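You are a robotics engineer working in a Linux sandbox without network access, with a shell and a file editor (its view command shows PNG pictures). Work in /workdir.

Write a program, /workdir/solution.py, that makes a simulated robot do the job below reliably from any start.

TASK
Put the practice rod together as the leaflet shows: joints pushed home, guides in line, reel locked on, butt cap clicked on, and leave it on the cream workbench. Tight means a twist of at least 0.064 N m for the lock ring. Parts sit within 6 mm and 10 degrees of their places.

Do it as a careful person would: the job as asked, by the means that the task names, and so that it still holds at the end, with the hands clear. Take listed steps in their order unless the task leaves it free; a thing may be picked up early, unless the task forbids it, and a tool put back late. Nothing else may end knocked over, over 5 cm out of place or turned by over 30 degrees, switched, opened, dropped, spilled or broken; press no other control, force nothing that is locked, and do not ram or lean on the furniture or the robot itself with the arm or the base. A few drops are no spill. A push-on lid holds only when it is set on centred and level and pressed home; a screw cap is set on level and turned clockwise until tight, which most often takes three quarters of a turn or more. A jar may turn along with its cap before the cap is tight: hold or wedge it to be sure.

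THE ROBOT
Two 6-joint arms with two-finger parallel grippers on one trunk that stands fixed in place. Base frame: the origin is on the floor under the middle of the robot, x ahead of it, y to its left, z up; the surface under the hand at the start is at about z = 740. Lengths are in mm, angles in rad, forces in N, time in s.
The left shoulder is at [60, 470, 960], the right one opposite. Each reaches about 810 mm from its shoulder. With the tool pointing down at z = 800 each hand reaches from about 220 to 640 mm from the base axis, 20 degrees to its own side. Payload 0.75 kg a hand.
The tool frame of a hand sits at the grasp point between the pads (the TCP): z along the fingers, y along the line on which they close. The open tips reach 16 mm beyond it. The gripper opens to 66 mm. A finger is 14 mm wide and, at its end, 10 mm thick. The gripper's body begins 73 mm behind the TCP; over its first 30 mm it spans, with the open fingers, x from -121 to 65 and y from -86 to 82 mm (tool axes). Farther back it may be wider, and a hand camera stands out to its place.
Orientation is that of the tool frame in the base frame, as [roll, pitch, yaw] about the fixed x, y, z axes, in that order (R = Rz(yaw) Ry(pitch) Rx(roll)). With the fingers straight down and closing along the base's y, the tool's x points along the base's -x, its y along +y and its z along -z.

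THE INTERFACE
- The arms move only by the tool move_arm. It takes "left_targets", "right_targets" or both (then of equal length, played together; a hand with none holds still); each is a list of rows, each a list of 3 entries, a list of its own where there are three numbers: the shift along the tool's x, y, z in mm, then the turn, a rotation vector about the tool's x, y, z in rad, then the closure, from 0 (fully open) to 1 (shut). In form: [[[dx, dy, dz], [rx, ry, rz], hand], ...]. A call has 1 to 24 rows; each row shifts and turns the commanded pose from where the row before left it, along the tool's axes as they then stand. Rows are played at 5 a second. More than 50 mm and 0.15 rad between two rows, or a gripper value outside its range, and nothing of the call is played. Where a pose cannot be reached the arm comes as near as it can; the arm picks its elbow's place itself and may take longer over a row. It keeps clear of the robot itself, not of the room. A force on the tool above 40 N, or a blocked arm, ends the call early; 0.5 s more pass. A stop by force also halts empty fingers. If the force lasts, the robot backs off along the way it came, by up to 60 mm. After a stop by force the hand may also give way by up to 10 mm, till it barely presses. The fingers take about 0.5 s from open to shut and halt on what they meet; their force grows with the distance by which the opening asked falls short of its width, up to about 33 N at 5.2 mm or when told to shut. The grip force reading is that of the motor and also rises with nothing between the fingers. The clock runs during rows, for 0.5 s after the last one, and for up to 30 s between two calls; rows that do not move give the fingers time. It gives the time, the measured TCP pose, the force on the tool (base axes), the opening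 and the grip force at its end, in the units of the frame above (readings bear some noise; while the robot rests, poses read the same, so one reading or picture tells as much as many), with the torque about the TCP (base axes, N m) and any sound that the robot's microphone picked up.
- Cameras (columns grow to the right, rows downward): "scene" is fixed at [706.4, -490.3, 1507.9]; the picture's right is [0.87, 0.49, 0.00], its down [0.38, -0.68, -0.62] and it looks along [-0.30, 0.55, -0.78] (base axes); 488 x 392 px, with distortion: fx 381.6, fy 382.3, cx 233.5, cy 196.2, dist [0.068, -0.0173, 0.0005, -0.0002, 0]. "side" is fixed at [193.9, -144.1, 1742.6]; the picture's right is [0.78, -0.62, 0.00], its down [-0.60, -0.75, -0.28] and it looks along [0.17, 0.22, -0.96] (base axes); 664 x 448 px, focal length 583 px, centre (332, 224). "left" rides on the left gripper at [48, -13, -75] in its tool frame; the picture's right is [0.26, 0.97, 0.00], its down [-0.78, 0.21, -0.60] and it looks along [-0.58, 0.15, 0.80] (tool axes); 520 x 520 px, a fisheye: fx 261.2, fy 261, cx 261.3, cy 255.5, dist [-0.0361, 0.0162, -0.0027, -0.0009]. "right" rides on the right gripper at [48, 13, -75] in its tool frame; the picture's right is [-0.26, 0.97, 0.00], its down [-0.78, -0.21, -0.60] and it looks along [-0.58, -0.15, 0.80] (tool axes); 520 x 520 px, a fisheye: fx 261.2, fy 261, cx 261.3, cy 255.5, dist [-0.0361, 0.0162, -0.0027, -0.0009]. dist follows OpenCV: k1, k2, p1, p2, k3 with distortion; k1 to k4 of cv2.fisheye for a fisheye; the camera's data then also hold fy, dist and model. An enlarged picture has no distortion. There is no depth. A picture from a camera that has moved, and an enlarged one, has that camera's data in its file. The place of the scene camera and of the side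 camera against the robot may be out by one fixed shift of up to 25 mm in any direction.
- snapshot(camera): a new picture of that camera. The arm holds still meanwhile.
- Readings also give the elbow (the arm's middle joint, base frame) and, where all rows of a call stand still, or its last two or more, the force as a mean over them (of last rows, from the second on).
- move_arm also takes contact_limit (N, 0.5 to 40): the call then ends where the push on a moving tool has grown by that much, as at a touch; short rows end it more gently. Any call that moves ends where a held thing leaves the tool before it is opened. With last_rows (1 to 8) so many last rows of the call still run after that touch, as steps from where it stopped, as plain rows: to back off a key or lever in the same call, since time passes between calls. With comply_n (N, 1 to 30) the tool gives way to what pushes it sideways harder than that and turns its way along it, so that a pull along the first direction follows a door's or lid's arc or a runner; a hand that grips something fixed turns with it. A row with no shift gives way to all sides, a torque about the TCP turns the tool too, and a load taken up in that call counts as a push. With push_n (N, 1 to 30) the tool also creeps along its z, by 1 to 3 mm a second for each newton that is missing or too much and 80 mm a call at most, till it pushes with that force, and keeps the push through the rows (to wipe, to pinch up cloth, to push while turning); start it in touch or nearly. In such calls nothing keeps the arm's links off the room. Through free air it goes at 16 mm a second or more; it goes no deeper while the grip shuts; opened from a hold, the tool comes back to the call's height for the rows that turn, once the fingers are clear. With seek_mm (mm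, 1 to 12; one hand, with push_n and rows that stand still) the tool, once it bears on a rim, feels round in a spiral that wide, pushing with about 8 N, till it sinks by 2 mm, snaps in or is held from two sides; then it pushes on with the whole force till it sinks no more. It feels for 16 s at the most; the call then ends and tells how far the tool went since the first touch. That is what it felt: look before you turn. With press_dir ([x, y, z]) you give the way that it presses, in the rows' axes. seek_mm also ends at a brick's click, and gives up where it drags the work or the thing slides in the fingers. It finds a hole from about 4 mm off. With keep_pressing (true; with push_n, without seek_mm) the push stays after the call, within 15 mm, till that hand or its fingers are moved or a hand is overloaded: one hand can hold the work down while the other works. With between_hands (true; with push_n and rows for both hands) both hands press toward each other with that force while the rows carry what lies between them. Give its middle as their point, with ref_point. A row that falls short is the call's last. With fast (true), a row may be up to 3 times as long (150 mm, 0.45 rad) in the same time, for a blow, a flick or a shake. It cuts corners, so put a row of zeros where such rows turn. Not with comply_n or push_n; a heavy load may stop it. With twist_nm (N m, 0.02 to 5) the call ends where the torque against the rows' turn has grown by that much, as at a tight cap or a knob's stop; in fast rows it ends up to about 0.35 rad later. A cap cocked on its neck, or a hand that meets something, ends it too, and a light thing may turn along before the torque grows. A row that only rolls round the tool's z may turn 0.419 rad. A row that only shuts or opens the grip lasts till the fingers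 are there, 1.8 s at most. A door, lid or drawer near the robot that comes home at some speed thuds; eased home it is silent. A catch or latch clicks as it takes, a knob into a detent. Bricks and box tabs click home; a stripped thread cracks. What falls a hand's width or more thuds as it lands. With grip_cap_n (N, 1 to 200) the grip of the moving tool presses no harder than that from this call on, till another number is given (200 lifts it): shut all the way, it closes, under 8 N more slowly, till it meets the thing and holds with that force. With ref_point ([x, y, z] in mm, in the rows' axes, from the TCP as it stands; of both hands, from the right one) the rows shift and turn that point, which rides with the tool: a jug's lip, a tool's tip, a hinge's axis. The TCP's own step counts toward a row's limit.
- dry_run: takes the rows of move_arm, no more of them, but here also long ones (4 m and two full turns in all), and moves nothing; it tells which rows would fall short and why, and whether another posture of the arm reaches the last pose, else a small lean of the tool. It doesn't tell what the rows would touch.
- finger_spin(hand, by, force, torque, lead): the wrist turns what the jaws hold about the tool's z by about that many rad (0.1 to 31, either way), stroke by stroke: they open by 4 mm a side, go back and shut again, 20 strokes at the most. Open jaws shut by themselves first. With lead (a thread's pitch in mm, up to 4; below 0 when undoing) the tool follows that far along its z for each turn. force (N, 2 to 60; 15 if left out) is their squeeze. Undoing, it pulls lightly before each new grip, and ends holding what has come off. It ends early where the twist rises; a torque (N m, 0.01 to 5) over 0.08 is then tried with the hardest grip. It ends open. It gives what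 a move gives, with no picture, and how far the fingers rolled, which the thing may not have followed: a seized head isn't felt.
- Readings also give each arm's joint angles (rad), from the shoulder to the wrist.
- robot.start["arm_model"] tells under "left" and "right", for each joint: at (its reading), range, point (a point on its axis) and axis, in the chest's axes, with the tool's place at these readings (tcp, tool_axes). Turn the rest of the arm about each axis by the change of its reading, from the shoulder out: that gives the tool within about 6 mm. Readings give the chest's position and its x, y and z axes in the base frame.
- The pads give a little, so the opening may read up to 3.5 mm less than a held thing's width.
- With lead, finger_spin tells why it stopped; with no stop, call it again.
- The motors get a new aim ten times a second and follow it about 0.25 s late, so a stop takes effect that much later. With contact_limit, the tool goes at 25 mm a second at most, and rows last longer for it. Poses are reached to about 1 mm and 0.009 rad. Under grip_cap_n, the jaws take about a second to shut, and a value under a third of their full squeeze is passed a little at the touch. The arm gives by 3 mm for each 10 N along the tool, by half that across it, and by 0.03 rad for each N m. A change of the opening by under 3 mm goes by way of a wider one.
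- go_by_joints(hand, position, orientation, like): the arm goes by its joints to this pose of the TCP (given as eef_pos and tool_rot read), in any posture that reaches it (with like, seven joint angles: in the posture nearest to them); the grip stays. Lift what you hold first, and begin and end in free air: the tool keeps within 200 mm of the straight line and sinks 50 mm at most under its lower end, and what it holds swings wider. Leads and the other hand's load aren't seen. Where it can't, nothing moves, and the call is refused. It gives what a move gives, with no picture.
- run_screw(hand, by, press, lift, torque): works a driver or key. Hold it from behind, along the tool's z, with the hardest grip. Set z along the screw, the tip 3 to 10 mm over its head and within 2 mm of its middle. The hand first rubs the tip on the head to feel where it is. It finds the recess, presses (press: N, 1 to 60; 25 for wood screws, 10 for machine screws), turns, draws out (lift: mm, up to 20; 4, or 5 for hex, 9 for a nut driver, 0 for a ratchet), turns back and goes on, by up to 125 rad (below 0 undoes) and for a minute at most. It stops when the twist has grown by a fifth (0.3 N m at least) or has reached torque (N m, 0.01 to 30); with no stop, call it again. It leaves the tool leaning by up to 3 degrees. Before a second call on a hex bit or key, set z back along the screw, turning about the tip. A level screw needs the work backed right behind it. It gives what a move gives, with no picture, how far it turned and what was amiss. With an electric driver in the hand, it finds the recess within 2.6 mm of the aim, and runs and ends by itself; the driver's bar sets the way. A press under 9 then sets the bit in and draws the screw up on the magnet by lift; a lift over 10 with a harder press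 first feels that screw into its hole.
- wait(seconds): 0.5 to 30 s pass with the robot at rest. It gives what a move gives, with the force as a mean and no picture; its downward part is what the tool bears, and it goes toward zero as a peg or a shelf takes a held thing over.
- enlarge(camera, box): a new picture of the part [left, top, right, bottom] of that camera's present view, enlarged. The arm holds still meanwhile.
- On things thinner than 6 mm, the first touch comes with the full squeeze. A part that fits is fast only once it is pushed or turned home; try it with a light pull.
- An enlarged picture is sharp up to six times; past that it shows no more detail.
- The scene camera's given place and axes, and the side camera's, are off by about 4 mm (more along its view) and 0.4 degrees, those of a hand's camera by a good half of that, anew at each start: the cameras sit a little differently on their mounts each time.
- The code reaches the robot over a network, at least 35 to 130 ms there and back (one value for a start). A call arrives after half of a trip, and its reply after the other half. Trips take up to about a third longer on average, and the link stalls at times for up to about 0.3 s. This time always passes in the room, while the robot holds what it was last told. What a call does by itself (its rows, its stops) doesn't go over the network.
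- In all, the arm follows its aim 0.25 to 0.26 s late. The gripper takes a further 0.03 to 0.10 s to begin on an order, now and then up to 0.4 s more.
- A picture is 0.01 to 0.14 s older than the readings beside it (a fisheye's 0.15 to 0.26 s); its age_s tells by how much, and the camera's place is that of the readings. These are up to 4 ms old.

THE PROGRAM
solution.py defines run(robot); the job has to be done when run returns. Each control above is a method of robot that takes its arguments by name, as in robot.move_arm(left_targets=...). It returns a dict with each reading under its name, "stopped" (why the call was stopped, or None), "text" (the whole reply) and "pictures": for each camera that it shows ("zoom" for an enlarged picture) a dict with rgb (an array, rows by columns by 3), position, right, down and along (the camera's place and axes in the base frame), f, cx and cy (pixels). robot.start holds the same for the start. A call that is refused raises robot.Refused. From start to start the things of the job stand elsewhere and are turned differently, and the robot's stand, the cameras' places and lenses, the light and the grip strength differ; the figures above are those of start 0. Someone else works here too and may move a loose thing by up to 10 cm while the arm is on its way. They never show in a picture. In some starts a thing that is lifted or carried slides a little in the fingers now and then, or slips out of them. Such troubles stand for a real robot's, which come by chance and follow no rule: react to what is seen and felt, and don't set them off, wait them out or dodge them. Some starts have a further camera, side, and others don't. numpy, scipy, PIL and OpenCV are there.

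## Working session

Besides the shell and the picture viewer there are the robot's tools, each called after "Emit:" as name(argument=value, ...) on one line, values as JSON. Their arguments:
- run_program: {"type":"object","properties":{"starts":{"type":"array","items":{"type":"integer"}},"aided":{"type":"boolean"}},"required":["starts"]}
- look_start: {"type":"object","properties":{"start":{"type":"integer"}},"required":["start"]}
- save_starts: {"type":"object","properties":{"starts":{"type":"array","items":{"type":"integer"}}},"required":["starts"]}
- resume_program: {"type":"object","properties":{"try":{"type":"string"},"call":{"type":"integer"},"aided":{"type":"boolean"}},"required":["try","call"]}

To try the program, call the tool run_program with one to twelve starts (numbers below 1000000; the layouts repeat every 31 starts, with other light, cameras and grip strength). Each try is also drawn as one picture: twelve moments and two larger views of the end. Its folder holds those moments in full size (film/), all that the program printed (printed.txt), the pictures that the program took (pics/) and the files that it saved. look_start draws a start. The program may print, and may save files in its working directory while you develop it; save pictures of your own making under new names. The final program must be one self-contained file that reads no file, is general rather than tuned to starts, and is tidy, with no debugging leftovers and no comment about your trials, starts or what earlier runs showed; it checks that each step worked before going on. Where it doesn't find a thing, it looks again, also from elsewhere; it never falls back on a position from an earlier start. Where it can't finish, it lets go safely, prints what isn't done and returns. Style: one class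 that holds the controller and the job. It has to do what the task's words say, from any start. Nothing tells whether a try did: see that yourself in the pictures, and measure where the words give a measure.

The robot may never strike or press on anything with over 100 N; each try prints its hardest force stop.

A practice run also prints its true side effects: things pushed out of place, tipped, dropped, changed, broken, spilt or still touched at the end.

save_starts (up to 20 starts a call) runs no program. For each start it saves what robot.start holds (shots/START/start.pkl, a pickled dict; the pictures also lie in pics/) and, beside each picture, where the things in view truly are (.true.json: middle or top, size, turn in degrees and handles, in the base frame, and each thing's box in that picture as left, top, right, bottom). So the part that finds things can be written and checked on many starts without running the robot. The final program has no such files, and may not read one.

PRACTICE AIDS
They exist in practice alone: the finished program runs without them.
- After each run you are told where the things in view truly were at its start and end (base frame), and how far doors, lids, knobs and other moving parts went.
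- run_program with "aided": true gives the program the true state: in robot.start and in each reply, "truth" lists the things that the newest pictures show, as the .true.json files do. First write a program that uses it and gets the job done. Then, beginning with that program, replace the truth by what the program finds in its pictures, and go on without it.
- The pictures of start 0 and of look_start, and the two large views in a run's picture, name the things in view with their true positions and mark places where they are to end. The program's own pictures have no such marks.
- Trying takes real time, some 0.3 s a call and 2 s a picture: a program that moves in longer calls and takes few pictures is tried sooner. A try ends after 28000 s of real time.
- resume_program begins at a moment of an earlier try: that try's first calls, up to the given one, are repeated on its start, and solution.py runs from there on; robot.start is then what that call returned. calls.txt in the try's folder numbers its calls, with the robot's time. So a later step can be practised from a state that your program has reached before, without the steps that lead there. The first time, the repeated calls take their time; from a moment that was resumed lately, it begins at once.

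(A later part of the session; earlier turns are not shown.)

```bash
cd /workdir; sed -n 405,480p runs/043_start48/log.txt | cut -c1-200; sed -n 700,722p runs/043_start48/log.txt | cut -c1-200
```

```text
 711.0     before closing [161.56  -0.03  -1.98] g -169.87
 716.8 [164] hold left white 1.00 0.27 52 at [160.81   0.47  -1.39] off [ 0.35  0.2  -1.41] dir [0.97 0.   0.24] g -169.44 w 7.70
 716.8  PICK right butt [539.96 122.36 762.45] cost 135.00 z [ 0.23  0.25 -0.94]
 716.8  travel right 4 [44. 74. 79. 37.]
 752.9     residual right [ 0.96 -2.31  1.46 -0.3  -0.08  0.01]
 752.9 [165] see right butt 1.11 0.77 270 [ 2.6   1.38  2.25  0.72 -8.5   0.14]
 755.8 [166] see right butt 1.03 0.68 273 [-0.19  0.65  0.13  0.13 -0.05  0.04]
 755.8     off [  3.19  -0.63 -19.46]
 758.0 [167] see right butt 1.03 0.69 275 [-0.08 -0.5  -0.28 -0.09  0.12 -0.03]
 758.0     off [ -0.17  -2.31 -21.06]
 760.5     before closing [149.95  -0.91   1.74] g 101.44
 765.0 [168] hold right butt 1.01 0.56 257 at [150.61  -1.22  -0.28] off [ 0.33 -0.   -1.2 ] dir [-0.96 -0.01 -0.27] g 102.45 w 24.40
 765.0  free place (-118, array([ 406., -271.,  753.]), array([ 0.25, -0.97])) 120
 765.0  travel right 2 [ 75.  60. 212.  12.]
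 790.8     residual right [ 2.59 -5.26  3.47 -1.06 -0.92 -0.19]
 790.8 [169] hold right butt 1.05 0.61 257 at [150.41  -1.06  -0.24] off [ 0.29 -0.01 -1.04] dir [-0.96 -0.01 -0.27] g 102.24 w 24.40
 795.0 [170] hold right butt 1.00 0.60 257 at [150.47  -1.16  -0.23] off [ 0.32  0.01 -1.14] dir [-0.96 -0.01 -0.27] g 101.96 w 24.40
 798.0  SETBACK 1 stopped in row 7 (right hand): the force on the tool passed its limit at 45 N (the readings are from after the stop); the commanded pose is now the measured one play < move < put_dow
 801.4 [171] hold left white 1.03 0.30 50 at [160.66   0.48  -0.53] off [ 0.13  0.38 -0.6 ] dir [0.97 0.01 0.22] g -169.49 w 7.60
 801.4 [172] hold right butt 1.04 0.61 257 at [150.38  -1.07  -0.24] off [ 0.29 -0.01 -1.06] dir [-0.96 -0.01 -0.27] g 102.05 w 24.60
 801.4  free place (-118, array([ 465., -128.,  753.]), array([-0.09, -1.  ])) 120
 801.4  travel right 2 [218.  13. 144.  52.]
 826.3     residual right [-0.38  2.18  3.47  0.96  0.41 -0.57]
 826.3 [173] hold right butt 1.05 0.61 257 at [150.42  -1.04  -0.23] off [ 0.29 -0.04 -1.03] dir [-0.96 -0.01 -0.27] g 100.03 w 24.60
 830.7 [174] hold right butt 1.05 0.61 257 at [150.5   -1.16  -0.25] off [ 0.32 -0.01 -1.14] dir [-0.96 -0.01 -0.27] g 101.65 w 24.60
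 833.6  SETBACK 2 stopped in row 7 (right hand): the force on the tool passed its limit at 48 N (the readings are from after the stop); the commanded pose is now the measured one play < move < put_dow
 837.1 [175] hold left white 1.05 0.30 50 at [160.58   0.48  -0.04] off [ 0.03  0.47 -0.13] dir [0.98 0.   0.22] g -169.64 w 7.60
 837.1 [176] hold right butt 1.04 0.60 257 at [150.47  -1.09  -0.24] off [ 0.3  -0.03 -1.08] dir [-0.96 -0.01 -0.27] g 100.47 w 24.60
 837.1  free place (-119, array([ 503., -134.,  753.]), array([-0.9 , -0.43])) 120
 837.1  travel right 3 [163.  25.  40.  48.]
 878.0     residual right [-2.62  1.59  0.96  0.58  0.56  0.48]
 878.0 [177] hold right butt 1.05 0.64 257 at [150.45  -1.05  -0.25] off [ 0.29 -0.06 -1.04] dir [-0.96 -0.   -0.27] g 100.33 w 24.60
 882.3 [178] hold right butt 1.02 0.59 257 at [150.5   -1.19  -0.28] off [ 0.33 -0.04 -1.18] dir [-0.96 -0.01 -0.27] g 101.30 w 24.60
 885.5  SETBACK 3 stopped in row 7 (right hand): the force on the tool passed its limit at 48 N (the readings are from after the stop); the commanded pose is now the measured one play < move < put_dow
 888.9 [179] hold left white 1.05 0.34 49 at [160.52   0.52   0.32] off [-0.05  0.57  0.21] dir [0.98 0.   0.22] g -169.67 w 7.60
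 888.9 [180] hold right butt 1.02 0.58 257 at [150.45  -1.05  -0.26] off [ 0.29 -0.05 -1.04] dir [-0.96 -0.   -0.27] g 100.65 w 24.60
 888.9  free place (-119, array([ 265., -266.,  753.]), array([ 0.52, -0.86])) 120
 888.9  travel right 3 [ 52.  25. 204.  45.]
 930.0     residual right [ 1.69 -1.85 -0.02 -0.9  -0.65 -0.37]
 930.0 [181] hold right butt 1.05 0.68 257 at [150.44  -0.96  -0.25] off [ 0.26 -0.05 -0.95] dir [-0.96 -0.   -0.27] g 101.62 w 24.60
 934.3 [182] hold right butt 1.02 0.65 257 at [150.36  -1.    -0.26] off [ 0.28 -0.05 -0.99] dir [-0.96 -0.   -0.27] g 101.93 w 24.60
 937.4  SETBACK 4 stopped in row 7 (right hand): the force on the tool passed its limit at 49 N (the readings are from after the stop); the commanded pose is now the measured one play < move < put_dow
 940.9 [183] hold left white 1.06 0.36 49 at [160.49   0.53   0.32] off [-0.05  0.58  0.22] dir [0.98 0.   0.22] g -169.64 w 7.60
 940.9 [184] hold right butt 1.05 0.66 257 at [150.34  -0.96  -0.26] off [ 0.27 -0.05 -0.96] dir [-0.96 -0.   -0.27] g 102.03 w 24.60
 940.9  free place (-118, array([ 409., -448.,  753.]), array([0.28, 0.96])) 120
 940.9  travel right 2 [215.  25. 159.  52.]
 967.5     residual right [-0.3   3.01  1.98  0.43 -0.09  0.33]
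 967.5 [185] hold right butt 1.09 0.77 258 at [150.41  -0.93  -0.22] off [ 0.26 -0.05 -0.92] dir [-0.96 -0.   -0.27] g 99.92 w 24.60
 971.9 [186] hold right butt 1.02 0.64 257 at [150.53  -1.09  -0.21] off [ 0.3  -0.04 -1.07] dir [-0.96 -0.   -0.27] g 98.97 w 24.60
 974.9  down right p [ 454.27 -300.63  763.32] lag [  1.48  31.07   0.26   8.34 -23.3   -5.49] F [-10.0, -3.1, 24.2] w 24.50 22.80  
 977.2  eased right p [ 454.09 -302.74  763.99] lag [ -1.07 -24.02  -4.37   7.94   2.83   4.4 ] F [-0.2, 0.9, -5.6] w 24.60 23.40  
 977.2 [187] hold right butt 0.98 0.71 257 at [150.59  -1.23  -0.19] off [ 0.33  0.01 -1.2 ] dir [-0.96 -0.   -0.27] g 98.82 w 24.60
 982.5 [188] see right butt 1.10 0.85 263 [ 4.35 -1.02 -7.19  7.03 19.01 -1.44]
 982.5  OVER right blue 60.00 -163.00
 982.5  stage 5.10 [-0.76  0.07  0.94 -0.15  0.68 -0.21 -0.35] [-1.35  0.89  1.17  1.33  1.42 -2.18] [ 1.4   0.41  1.02 -1.21  1.33  1.2 ]
 982.5  travel left 2 [163.  58. 159.  58.]
 989.1     residual left [ 0.65  0.12  5.38 -0.98 -0.64  0.12]
 989.1 [189] hold left white 1.09 0.58 49 at [160.5    0.75  -0.43] off [ 0.13  0.66 -0.54] dir [ 0.97 -0.    0.23] g -169.71 w 7.60
 989.1  travel right 3 [157.  40.  32. 105.]
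1000.0     residual right [ 6.38 -2.62  5.14  0.62  0.3  -0.16]
1000.0 [190] see right blue 0.94 0.28 299 [-9.38 -9.01 -2.85  0.83 -2.33 -2.93]
1003.0 [191] see right blue 0.93 0.27 287 [-0.73  0.    0.56 -0.17 -0.55  0.06]
1006.0     before closing [62.39 -5.63  4.05] g -166.14
1011.9 [192] hold right blue 1.04 0.39 106 at [63.01 -2.16  4.15] off [-1.19 -1.18  4.37] dir [ 0.96 -0.    0.26] g -167.11 w 4.60
1011.9  OVER left white 155.00 190.00
1011.9  stage 2.86 [ 0.68 -0.28  0.59  0.03 -0.04 -0.11  0.38] [-1.28  0.83  1.34  1.52  1.19 -2.12] [ 1.19  0.46  1.11 -1.29  1.2   1.47]
1011.9  travel right 2 [35. 59. 98. 47.]
1018.1     residual right [ 3.97 -2.57 -2.88  0.06  1.09 -0.51]
1018.1 [193] hold right blue 1.04 0.44 105 at [62.63 -1.61  2.93] off [-0.93 -0.99  3.06] dir [ 0.96 -0.    0.29] g -168.44 w 4.30
1018.1  travel left 2 [90. 47. 29. 61.]
1020.9     residual left [-2.59 -2.09  9.64 -1.04 -0.83 -0.16]
1020.9 [194] see left white 1.00 0.31 255 [-11.84   2.86  -0.14   0.22  -0.03  -4.28]
1023.2 [195] see left white 0.97 0.33 248 [ 1.28  0.78 -1.5  -0.03 -0.39 -1.62]
1026.0     before closing [158.7   -1.42  -2.74] g -167.01
1032.7 [196] hold left white 1.01 0.42 57 at [157.47   0.86  -2.8 ] off [ 0.72  0.2  -2.83] dir [ 0.97 -0.01  0.25] g -166.97 w 7.40
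1032.7  PICK right butt [ 413.56 -452.27  755.12] cost 0.00 z [-0.1  -0.33 -0.94]
1518.1  DONE ring 702
1518.1  PICK right cap [402.05 -38.4  739.09] cost 0.00 z [ 0.  0. -1.]
1518.1  travel left 2 [ 25. 105. 120.  84.]
1519.9     residual left [ 0.01 -4.02  6.08  1.01 -1.35 -0.78]
1519.9  travel right 2 [126.  53.  44.  35.]
1529.6     residual right [-3.51  1.53  8.67  0.34 -0.02  0.3 ]
1529.6 [291] see right cap 1.12 0.87 73 [ 2.89  0.26  0.98 -0.02 -0.51  0.  ]
1529.6     band cap 0.89
1531.9 [292] see right cap 1.09 0.83 76 [ 0.14 -0.02  0.11  0.01  0.08 -0.  ]
1531.9     band cap 0.80
1531.9     off [ -1.68   3.46 -13.98]
1533.6 [293] see right cap 1.11 0.88 78 [ 0.57  0.46  0.51  0.01 -0.02  0.  ]
1533.6     band cap 0.90
1533.6     off [ -0.14   0.72 -14.58]
1535.7     before closing [13.11  2.15 -0.79] g 177.46
1536.5  SETBACK 1 stopped in row 1 (right hand): the force on the tool passed its limit at 40 N (the readings are from after the stop); the commanded pose is now the measured one play < grip < take < 
1539.8 [294] hold left butt 0.93 0.34 463 at [138.69  -1.21  -2.32] off [-0.63 -0.03  2.54] dir [ 0.97 -0.02  0.24] g -28.38 w 23.90
1539.8  travel right 2 [ 42.  26. 138. 104.]
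1544.6     residual right [ -0.66   1.27 -11.88  -1.44   0.89   0.33]
1544.6 [295] lookout right [ 433.62 -132.09 1022.34]
1544.6 [296] spot right cap 0.99 [402.87 -37.02 740.1 ] cap 1.13 0.71
1544.6     band cap 0.73
1544.6  PICK right cap [402.87 -37.02 740.1 ] cost 0.00 z [ 0.  0. -1.]
```

View /workdir/runs/043_start48/film.png

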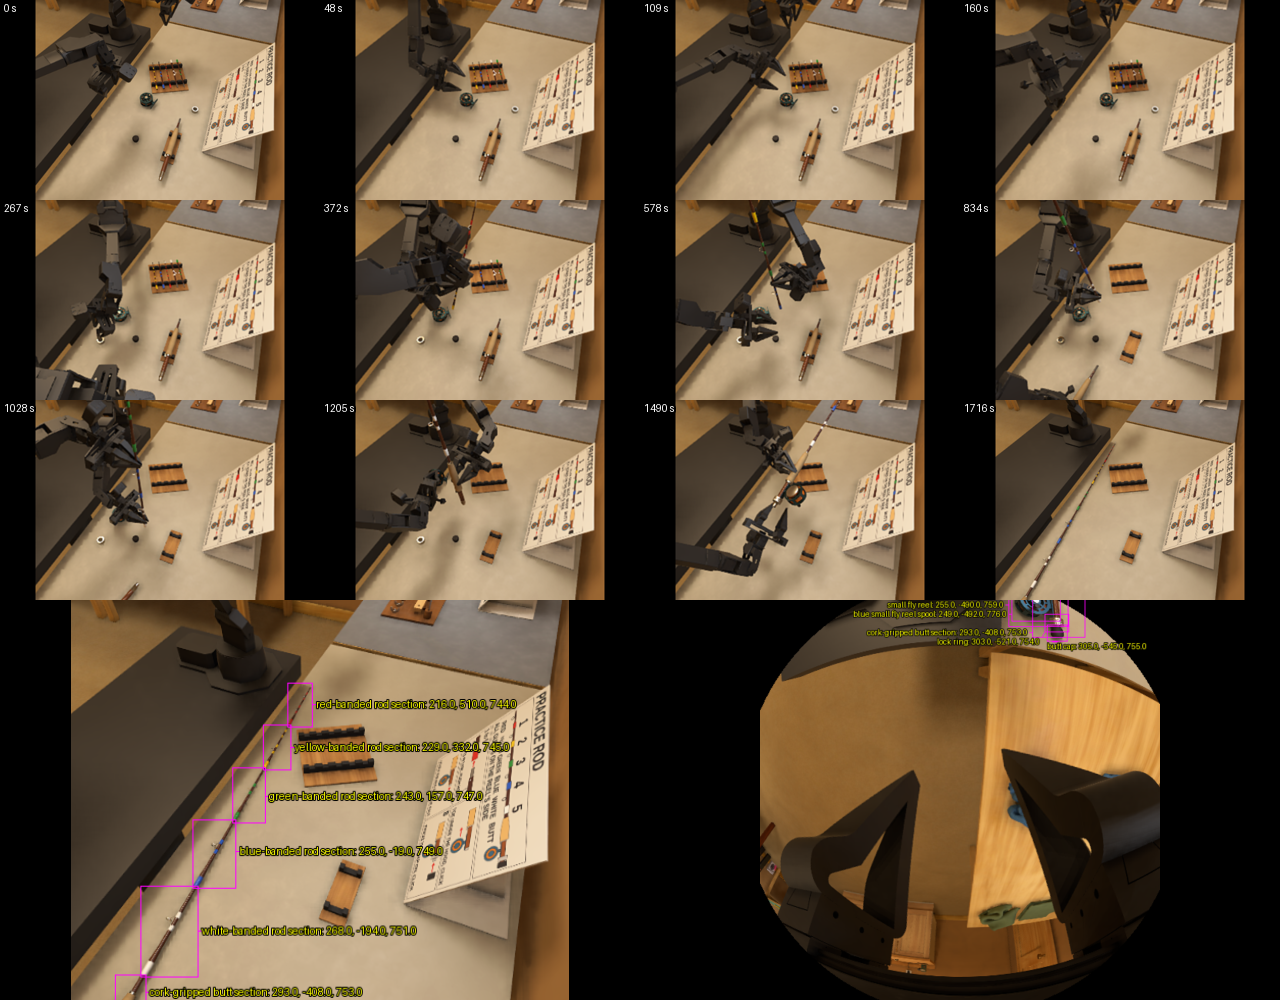

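```bash
cd /workdir; sed -n '848,975p' runs/043_start66/log.txt | grep -v -E "residual|travel" | cut -c1-190
```

```text
1924.8 [327]    ring 244.95 244.87 1.05 0.94 0.99
1924.8     off [ 0.15  0.01 -0.6  -0.21  0.06 -0.06]
1927.4     roll -2.35 -2.50 False Mz 0.005
1927.4 [328]    ring 244.87 244.93 0.93 0.95 0.90
1927.4     off [-0.23 -0.95  0.2  -0.98  0.16 -0.04]
1933.4     roll 0.90 -1.63 False Mz -0.251
1933.4 [329] hold left butt 0.76 0.32 480 at [139.31   2.8    2.9 ] off [ 1.12 -0.09 -3.87] dir [ 0.96 -0.01  0.28] g -42.80 w 23.90
1938.9     roll 0.90 -0.72 False Mz -0.134
1938.9 [330] hold left butt 0.63 0.29 481 at [139.52   2.59   2.67] off [ 1.03 -0.07 -3.57] dir [0.96 0.   0.28] g -43.04 w 24.20
1948.6     roll 0.90 0.18 False Mz -0.127
1948.6 [331] hold left butt 0.62 0.30 483 at [139.32   1.41   1.58] off [ 0.58  0.03 -2.04] dir [0.96 0.01 0.27] g -42.33 w 24.20
1956.7     roll 0.90 1.07 False Mz -0.299
1956.7 [332] hold left butt 0.60 0.30 478 at [139.22   3.11   3.37] off [ 1.29 -0.01 -4.4 ] dir [0.96 0.   0.28] g -42.52 w 24.20
1965.0     roll 0.90 1.97 False Mz -0.285
1965.0 [333] hold left butt 0.58 0.26 468 at [139.5    4.51   5.11] off [ 1.91 -0.07 -6.54] dir [ 0.96 -0.    0.28] g -40.92 w 23.80
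1973.6     roll 0.90 2.88 False Mz -0.124
1973.6 [334] hold left butt 0.63 0.26 468 at [139.17   3.49   4.07] off [ 1.49 -0.06 -5.15] dir [0.96 0.   0.28] g -39.93 w 23.90
1981.0 [335]    ring 245.00 244.60 0.67 0.89 0.97
1981.0     off [-0.18 -1.04  0.31 -0.38 -0.16  0.52]
1985.9     roll -5.40 -2.49 False Mz 0.003
1985.9 [336]    ring 244.60 245.07 0.92 0.93 0.92
1985.9     off [ 0.71 -2.65  0.01 -0.91 -0.08  0.51]
1993.6     roll 0.90 -1.74 True Mz 0.007
1993.6 [337] hold left butt 0.69 0.32 414 at [138.07   3.53   4.3 ] off [ 0.76 -0.06 -5.51] dir [0.99 0.01 0.14] g -38.70 w 23.80
2001.2 [338]    ring? 0.62
2001.2  SETBACK 8 the ring is not seen on the rod sight_ring < face_ring < regrip_ring < tighten_ring < return_to_ring
2004.3 [339] hold left butt 0.68 0.33 413 at [138.09   3.23   4.29] off [ 0.73 -0.05 -5.32] dir [0.99 0.01 0.14] g -36.43 w 24.00
2004.3  OVER right butt 80.00 90.00
2004.3  stage 4.39 [-2.6  -0.25  0.58  0.4   0.55 -0.56 -0.04] [-1.01  0.34  2.11  0.47 -0.92 -0.25] [0.67 0.87 0.9  1.44 2.01 1.4 ]
2022.3 [340] hold left butt 0.72 0.31 406 at [138.2    2.58   4.44] off [ 0.72  0.04 -5.09] dir [0.99 0.01 0.14] g -30.64 w 24.00
2035.2 [341] see right butt 0.67 0.57 521 [ -0.08  -2.16  -1.65   1.29  -1.38 -16.15]
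2035.2  SETBACK 9 the butt part is not where it was see < hand_over < step < attempt
2035.2 [342] hold left butt 0.73 0.31 405 at [138.25   2.76   4.62] off [ 0.74 -0.02 -5.33] dir [0.99 0.   0.14] g -30.67 w 24.00
2035.2  stage 6.36 [-0.08  2.11  2.35 -0.88  0.63 -1.25 -0.83] [-0.76 -0.28  2.33 -0.74 -0.67 -0.76] [0.82 0.38 1.71 2.37 0.87 0.16]
2061.8 [343] hold left butt 0.71 0.33 405 at [138.2    2.85   4.58] off [ 0.76 -0.1  -5.34] dir [0.99 0.   0.14] g -30.86 w 24.00
2073.8 [344]    ring 245.00 245.09 1.00 0.94 0.94
2073.8     off [ 4.66 14.74  7.99  1.46 -0.35  1.31]
2075.9 [345]    ring 245.09 245.22 0.96 0.92 0.94
2075.9     off [ 0.06  1.79  0.62  0.16 -0.02 -0.02]
2075.9 [346]    ring 245.22 245.30 0.98 0.91 0.93
2075.9     off [ 4.35 38.94  6.18  0.19  0.   -0.18]
2080.1 [347]    ring 245.30 245.07 0.97 0.86 0.95
2080.1     off [-0.22  6.09  0.48 -0.14 -0.    0.13]
2082.2 [348]    ring 245.07 244.99 1.00 0.86 0.97
2082.2     off [ 0.16  0.74 -1.69 -0.32  0.01  0.18]
2085.3     roll -2.90 -2.51 False Mz -0.072
2085.3 [349]    ring 244.99 245.10 0.94 0.94 0.95
2085.3     off [ 0.19  0.01 -0.66 -1.18  0.18 -0.33]
2089.2     roll 0.90 -2.35 True Mz 0.174
2089.2 [350] hold left butt 0.70 0.34 406 at [138.28   2.43   4.01] off [ 0.65 -0.03 -4.64] dir [ 0.99 -0.    0.14] g -30.91 w 23.70
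2096.0 [351]    ring 245.06 245.21 0.96 0.95 0.96
2096.0     off [ 0.02 -0.1  -0.48 -1.56  0.23 -0.31]
2097.7     roll -0.16 -2.51 False Mz -0.052
2097.7 [352]    ring 245.21 245.12 0.96 0.95 0.96
2097.7     off [-0.03 -0.02 -0.63 -1.64  0.24 -0.34]
2104.2     roll 0.60 -2.31 True Mz 0.100
2104.2 [353] hold left butt 0.69 0.33 405 at [138.31   2.34   3.7 ] off [ 0.62 -0.1  -4.33] dir [ 0.99 -0.01  0.14] g -31.04 w 23.80
2113.0  DONE ring 911
2113.0  PICK right cap [ 327.5  -198.59  736.52] cost 0.00 z [ 0.  0. -1.]
2119.6 [354] see right cap 1.11 0.86 68 [ 0.89 -1.69 -0.44 -0.12 -0.64  0.  ]
2119.6     band cap 0.90
2122.0 [355] see right cap 1.13 0.82 79 [0.16 0.61 0.97 0.07 0.13 0.  ]
2122.0     band cap 0.83
2122.0     off [ -1.19  -0.71 -24.34]
2124.1     before closing [16.58  0.72 -3.79] g 140.75
2128.7 [356] hold right cap 1.00 0.77 73 at [15.21 -0.25 -3.83] off [-3.83 -0.22 -0.8 ] dir [ 0. -0. -1.] g -165.14 w 25.70
2128.7  stage 2.76 [ 0.1   1.8   0.95 -0.76  0.37 -1.28 -0.61] [-0.83 -0.06  2.36 -0.75 -0.84 -0.83] [ 0.76  0.57  1.78  2.43  1.16 -0.38]
2133.7 [357] hold left butt 0.72 0.36 404 at [138.07   2.61   4.07] off [ 0.68 -0.13 -4.79] dir [ 0.99 -0.01  0.14] g -31.27 w 23.70
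2143.2 [358] hold right cap 0.97 0.61 73 at [15.3  -0.25 -3.75] off [-3.75 -0.23 -0.66] dir [-0.01 -0.01 -1.  ] g -30.14 w 25.70
2145.3  relate [0.84 0.78] [135, 325] [0.64 0.8 ]
2145.3     end [297.33  -3.66  -1.47] dir [-0.81 -0.71]
2149.5  relate [0.83 0.78] [136, 293] [0.74 0.8 ]
2149.5     end [283.11   0.21   0.48] dir [0.05 0.46]
2153.2  relate [0.79 0.71] [136, 218] [0.75 0.74 0.73 0.73]
2153.2     end [267.87   0.52   0.1 ] dir [-0.67 -0.35]
2157.4  relate [0.85 0.76] [136, 212] [0.8  0.79]
2157.4     end [266.36   0.49  -0.23] dir [-2.04 -0.33]
2160.1  relate [0.87 0.83] [136, 196] [0.81 0.84]
2160.1     end [265.29   1.11  -0.14] dir [-2.03 -1.27]
2162.6  SOUND snap ['heard: snap']
2166.9  DONE cap 940
2166.9  OVER right butt 80.00 90.00
2166.9  stage 6.95 [-0.94 -0.86  1.45  0.72 -0.14 -0.47 -0.09] [-0.81  0.47  1.52  1.43 -0.83 -1.01] [0.48 0.86 0.76 1.53 2.03 1.4 ]
2186.1 [364] hold left butt 0.71 0.30 406 at [138.46   2.36   3.8 ] off [ 0.6  -0.01 -4.43] dir [ 0.99 -0.    0.13] g -31.70 w 23.70
2195.2 [365] see right butt 0.64 0.60 553 [ 0.8  -2.53  0.66 -0.19  0.1  -0.85]
2195.2  SETBACK 1 the butt part is not where it was see < hand_over < step < attempt
2195.2 [366] hold left butt 0.72 0.32 405 at [138.5    2.47   3.92] off [ 0.62 -0.04 -4.59] dir [ 0.99 -0.    0.13] g -31.75 w 23.70
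2195.2  OVER right butt 80.00 90.00
2195.2  stage 3.99 [-0.62  0.36  0.32  0.66 -0.36 -0.33 -0.05] [-0.59  0.57  1.55  1.66 -1.23 -0.96] [0.56 0.89 0.99 1.6  1.69 1.11]
2211.6 [367] hold left butt 0.69 0.32 409 at [138.48   2.57   3.77] off [ 0.61 -0.04 -4.52] dir [ 0.99 -0.    0.13] g -33.80 w 23.70
2218.3 [368] see right butt 0.65 0.61 552 [ 0.56 -1.21 -1.25 -0.41  0.73 -1.29]
2218.3  SETBACK 2 the butt part is not where it was see < hand_over < step < attempt
2218.3 [369] hold left butt 0.70 0.33 409 at [138.41   2.55   3.71] off [ 0.61 -0.05 -4.46] dir [ 0.99 -0.    0.14] g -33.94 w 23.70
2218.3  OVER right butt 80.00 90.00
2218.3  stage 4.97 [-1.47  0.4   0.82 -0.17 -0.49 -0.25  0.34] [-0.63  0.5   1.6   1.69 -1.35 -1.15] [0.62 0.63 1.5  1.81 1.55 0.98]
2231.2 [370] hold left butt 0.72 0.34 409 at [138.39   2.53   3.71] off [ 0.61 -0.03 -4.45] dir [ 0.99 -0.    0.14] g -33.93 w 23.70
2238.5 [371] see right butt 0.68 0.62 560 [-0.61 -0.26  1.75 -0.41  0.18  3.13]
2238.5  SETBACK 3 the butt part is not where it was see < hand_over < step < attempt
```

```bash
cd /workdir; cat dev/d.py; python3 dev/d.py 043_start66 4 0.75 326 329 330 333 337 338 341 365; sed -n '818,848p' runs/043_start66/log.txt | grep -v -E "residual|travel" | cut -c1-190
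```

```text
import sys,glob,cv2,numpy as np
from common import sheet
runs=sorted(glob.glob('/workdir/runs/*')); r=runs[int(sys.argv[1])] if sys.argv[1][0]=='-' else glob.glob('/workdir/runs/'+sys.argv[1]+'*')[0]
cols=int(sys.argv[2]); sc=float(sys.argv[3]); idx=[]; ims=[]
for a in sys.argv[4:]:
    if '-' in a: x,y=a.split('-'); idx+=range(int(x),int(y)+1)
    else: idx.append(int(a))
for i in idx:
    im=cv2.imread(f"{r}/d{i:03d}.jpg") if glob.glob(f"{r}/d{i:03d}.jpg") else None
    if im is None: continue
    im=cv2.resize(im[...,::-1],None,fx=sc,fy=sc,interpolation=cv2.INTER_AREA if sc<1 else cv2.INTER_CUBIC); cv2.putText(im,str(i),(5,20),0,.7,(0,255,255),2); ims.append(im)
sheet(ims,cols,'/workdir/v/s1.png')
1858.3 [317] hold right butt 1.04 0.72 259 at [39.91 -1.71 -0.46] off [ 0.21 -0.41 -1.71] dir [-0.99  0.   -0.12] g 91.76 w 6.90
1858.3  OVER left butt 135.00 315.00
1858.3  stage 2.82 [-0.05  0.17  1.12  1.16 -0.75 -0.24 -0.36] [-0.54  0.39  1.53 -1.24  1.07  1.95] [0.61 0.7  1.18 1.75 1.51 0.97]
1865.3 [318] hold right butt 0.99 0.37 268 at [39.9  -2.36 -0.29] off [ 0.28 -0.23 -2.35] dir [-0.99  0.   -0.12] g 91.37 w 6.90
1870.0 [319] see left butt 0.98 0.45 593 [-0.14  1.41  1.62  0.37 -0.35 -0.96]
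1873.5 [320] see left butt 0.95 0.44 544 [-0.31  0.03  0.33 -0.16  0.02 -0.07]
1877.0     before closing [139.3    4.51   0.85] g -51.95
1883.0 [321] hold left butt 0.90 0.36 510 at [139.29   3.71   2.96] off [ 1.33  0.1  -4.55] dir [0.96 0.02 0.28] g -52.42 w 24.20
1883.0  stage 6.11 [-0.42 -0.12  0.47 -0.78 -0.64 -1.12 -0.94] [-1.09  0.16  2.01 -1.14 -0.75 -0.33] [ 0.57  0.65  2.14  2.38  1.74 -0.27]
1907.7 [322] hold left butt 0.94 0.30 505 at [139.25   3.9    3.01] off [ 1.35  0.03 -4.74] dir [0.96 0.01 0.27] g -52.53 w 24.00
1915.8 [323]    ring 245.00 244.97 1.13 0.94 0.99
1915.8     off [ 8.14 12.23  4.87  0.4   0.03 -0.2 ]
1918.3 [324]    ring 244.97 244.89 1.06 0.95 0.99
1918.3     off [ 0.69  1.64  0.1   0.19 -0.09  0.15]
1918.3 [325]    ring 244.89 244.89 1.06 0.95 0.99
1918.3     off [ 5.62 35.96 14.87  0.15 -0.09  0.15]
1922.7 [326]    ring 244.89 244.95 1.04 0.91 0.98
1922.7     off [ 1.14  6.27  2.17 -0.21  0.03 -0.  ]
1924.8 [327]    ring 244.95 244.87 1.05 0.94 0.99
```

View /workdir/v/s1.png

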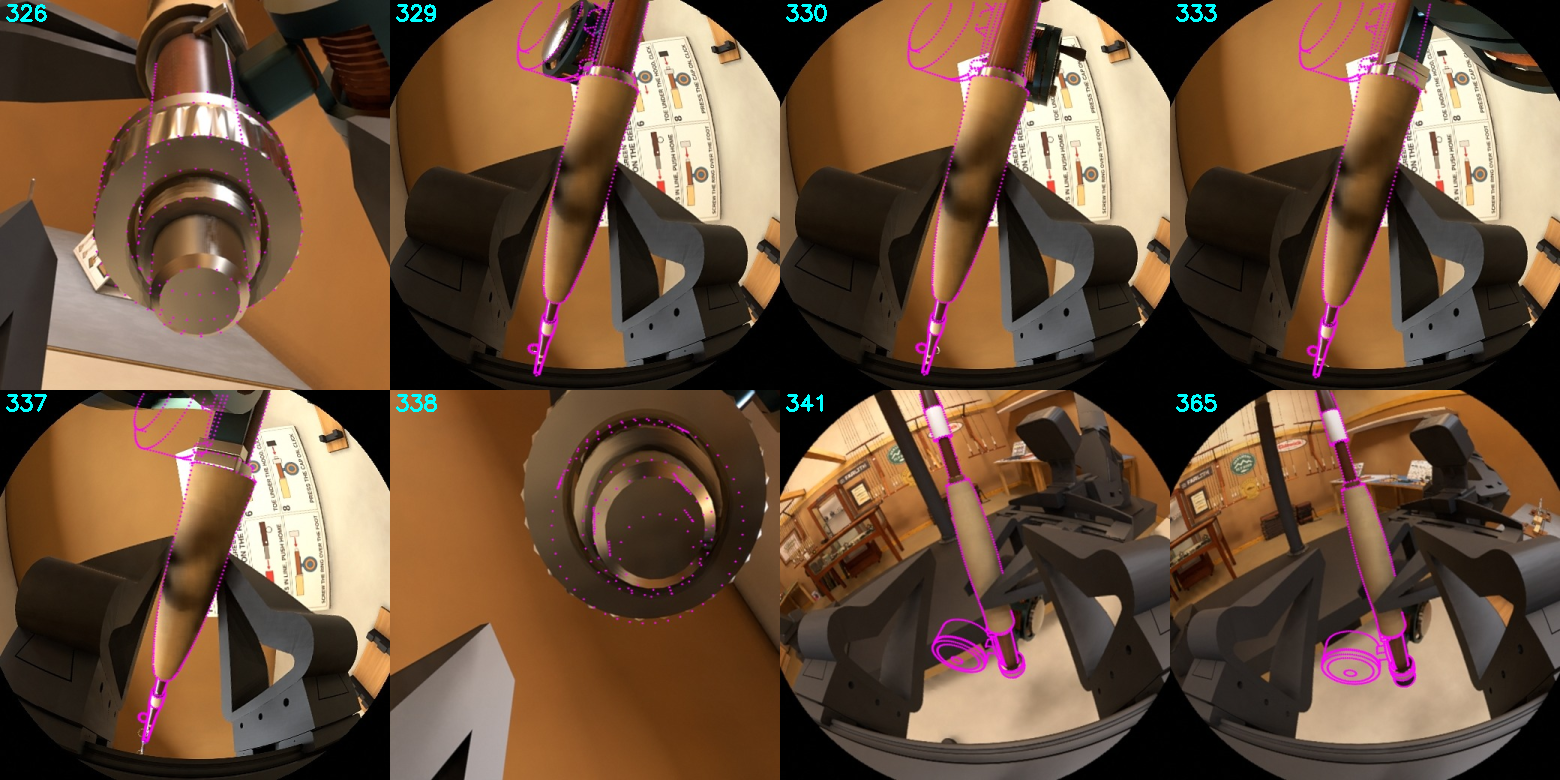

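```bash
cd /workdir; for r in runs/04[0-3]_start*; do [ -f $r/log.txt ] || continue; n=$(grep -n "DONE ring" $r/log.txt | head -1 | cut -d: -f1); [ -z "$n" ] && continue; echo == $r; head -$n $r/log.txt | grep -E "roll [0-9]|   ring |hold left butt" | tail -19 | awk '{ if ($2=="roll") printf "\n  R %s %s Mz %s ", $3,$5,$7; else if ($3=="ring") printf "[s %s] ", $5; else { match($0,/off \[[^]]*\]/); o=substr($0,RSTART+4,RLENGTH-4); match($0,/ g [-0-9.]+/); printf "m %s %s %s ", $6, o, substr($0,RSTART,RLENGTH) } }'; echo; done 2>&1 | cut -c1-150 | head -90
```

```text
== runs/043_start48
m 0.93 [-0.52  0.05  1.79]  g -37.45 [s 245.24] [s 245.01] 
  R 0.90 True Mz 0.127 m 0.91 [-0.57  0.02  2.1 ]  g -31.90 [s 244.94] [s 244.87] 
  R 0.60 False Mz -0.051 m 0.91 [-0.67 -0.04  2.16]  g -32.97 [s 244.99] [s 245.02] [s 244.96] [s 244.90] 
  R 0.90 True Mz 0.133 m 0.91 [-0.65 -0.01  2.6 ]  g -28.28 [s 244.88] [s 244.91] 
  R 0.60 True Mz 0.012 m 0.92 [-0.65 -0.03  2.58]  g -28.28 
== runs/043_start63
m 0.92 [-0.2   0.03  1.08]  g -34.16 
  R 0.90 False Mz -0.005 m 0.93 [-0.19  0.03  1.09]  g -34.06 
  R 0.90 False Mz -0.022 m 0.94 [-0.17  0.01  1.04]  g -33.65 
  R 0.90 False Mz -0.078 m 0.94 [-0.17 -0.02  1.03]  g -33.37 
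  R 0.90 False Mz -0.095 m 0.92 [-0.18 -0.03  1.05]  g -33.59 [s 245.08] [s 244.87] 
  R 0.90 True Mz 0.085 m 0.93 [-0.39 -0.01  1.3 ]  g -34.46 [s 245.14] [s 244.83] [s 244.72] [s 244.94] 
  R 0.60 True Mz 0.188 m 0.93 [-0.51  0.05  1.76]  g -32.50 
== runs/043_start66
[s 245.07] 
  R 0.90 True Mz 0.007 m 0.69 [ 0.76 -0.06 -5.51]  g -38.70 m 0.68 [ 0.73 -0.05 -5.32]  g -36.43 m 0.72 [ 0.72  0.04 -5.09]  g -30.64 m 0.73 [ 0.74 -0
  R 0.90 True Mz 0.174 m 0.70 [ 0.65 -0.03 -4.64]  g -30.91 [s 245.21] [s 245.12] 
  R 0.60 True Mz 0.100 m 0.69 [ 0.62 -0.1  -4.33]  g -31.04 
```

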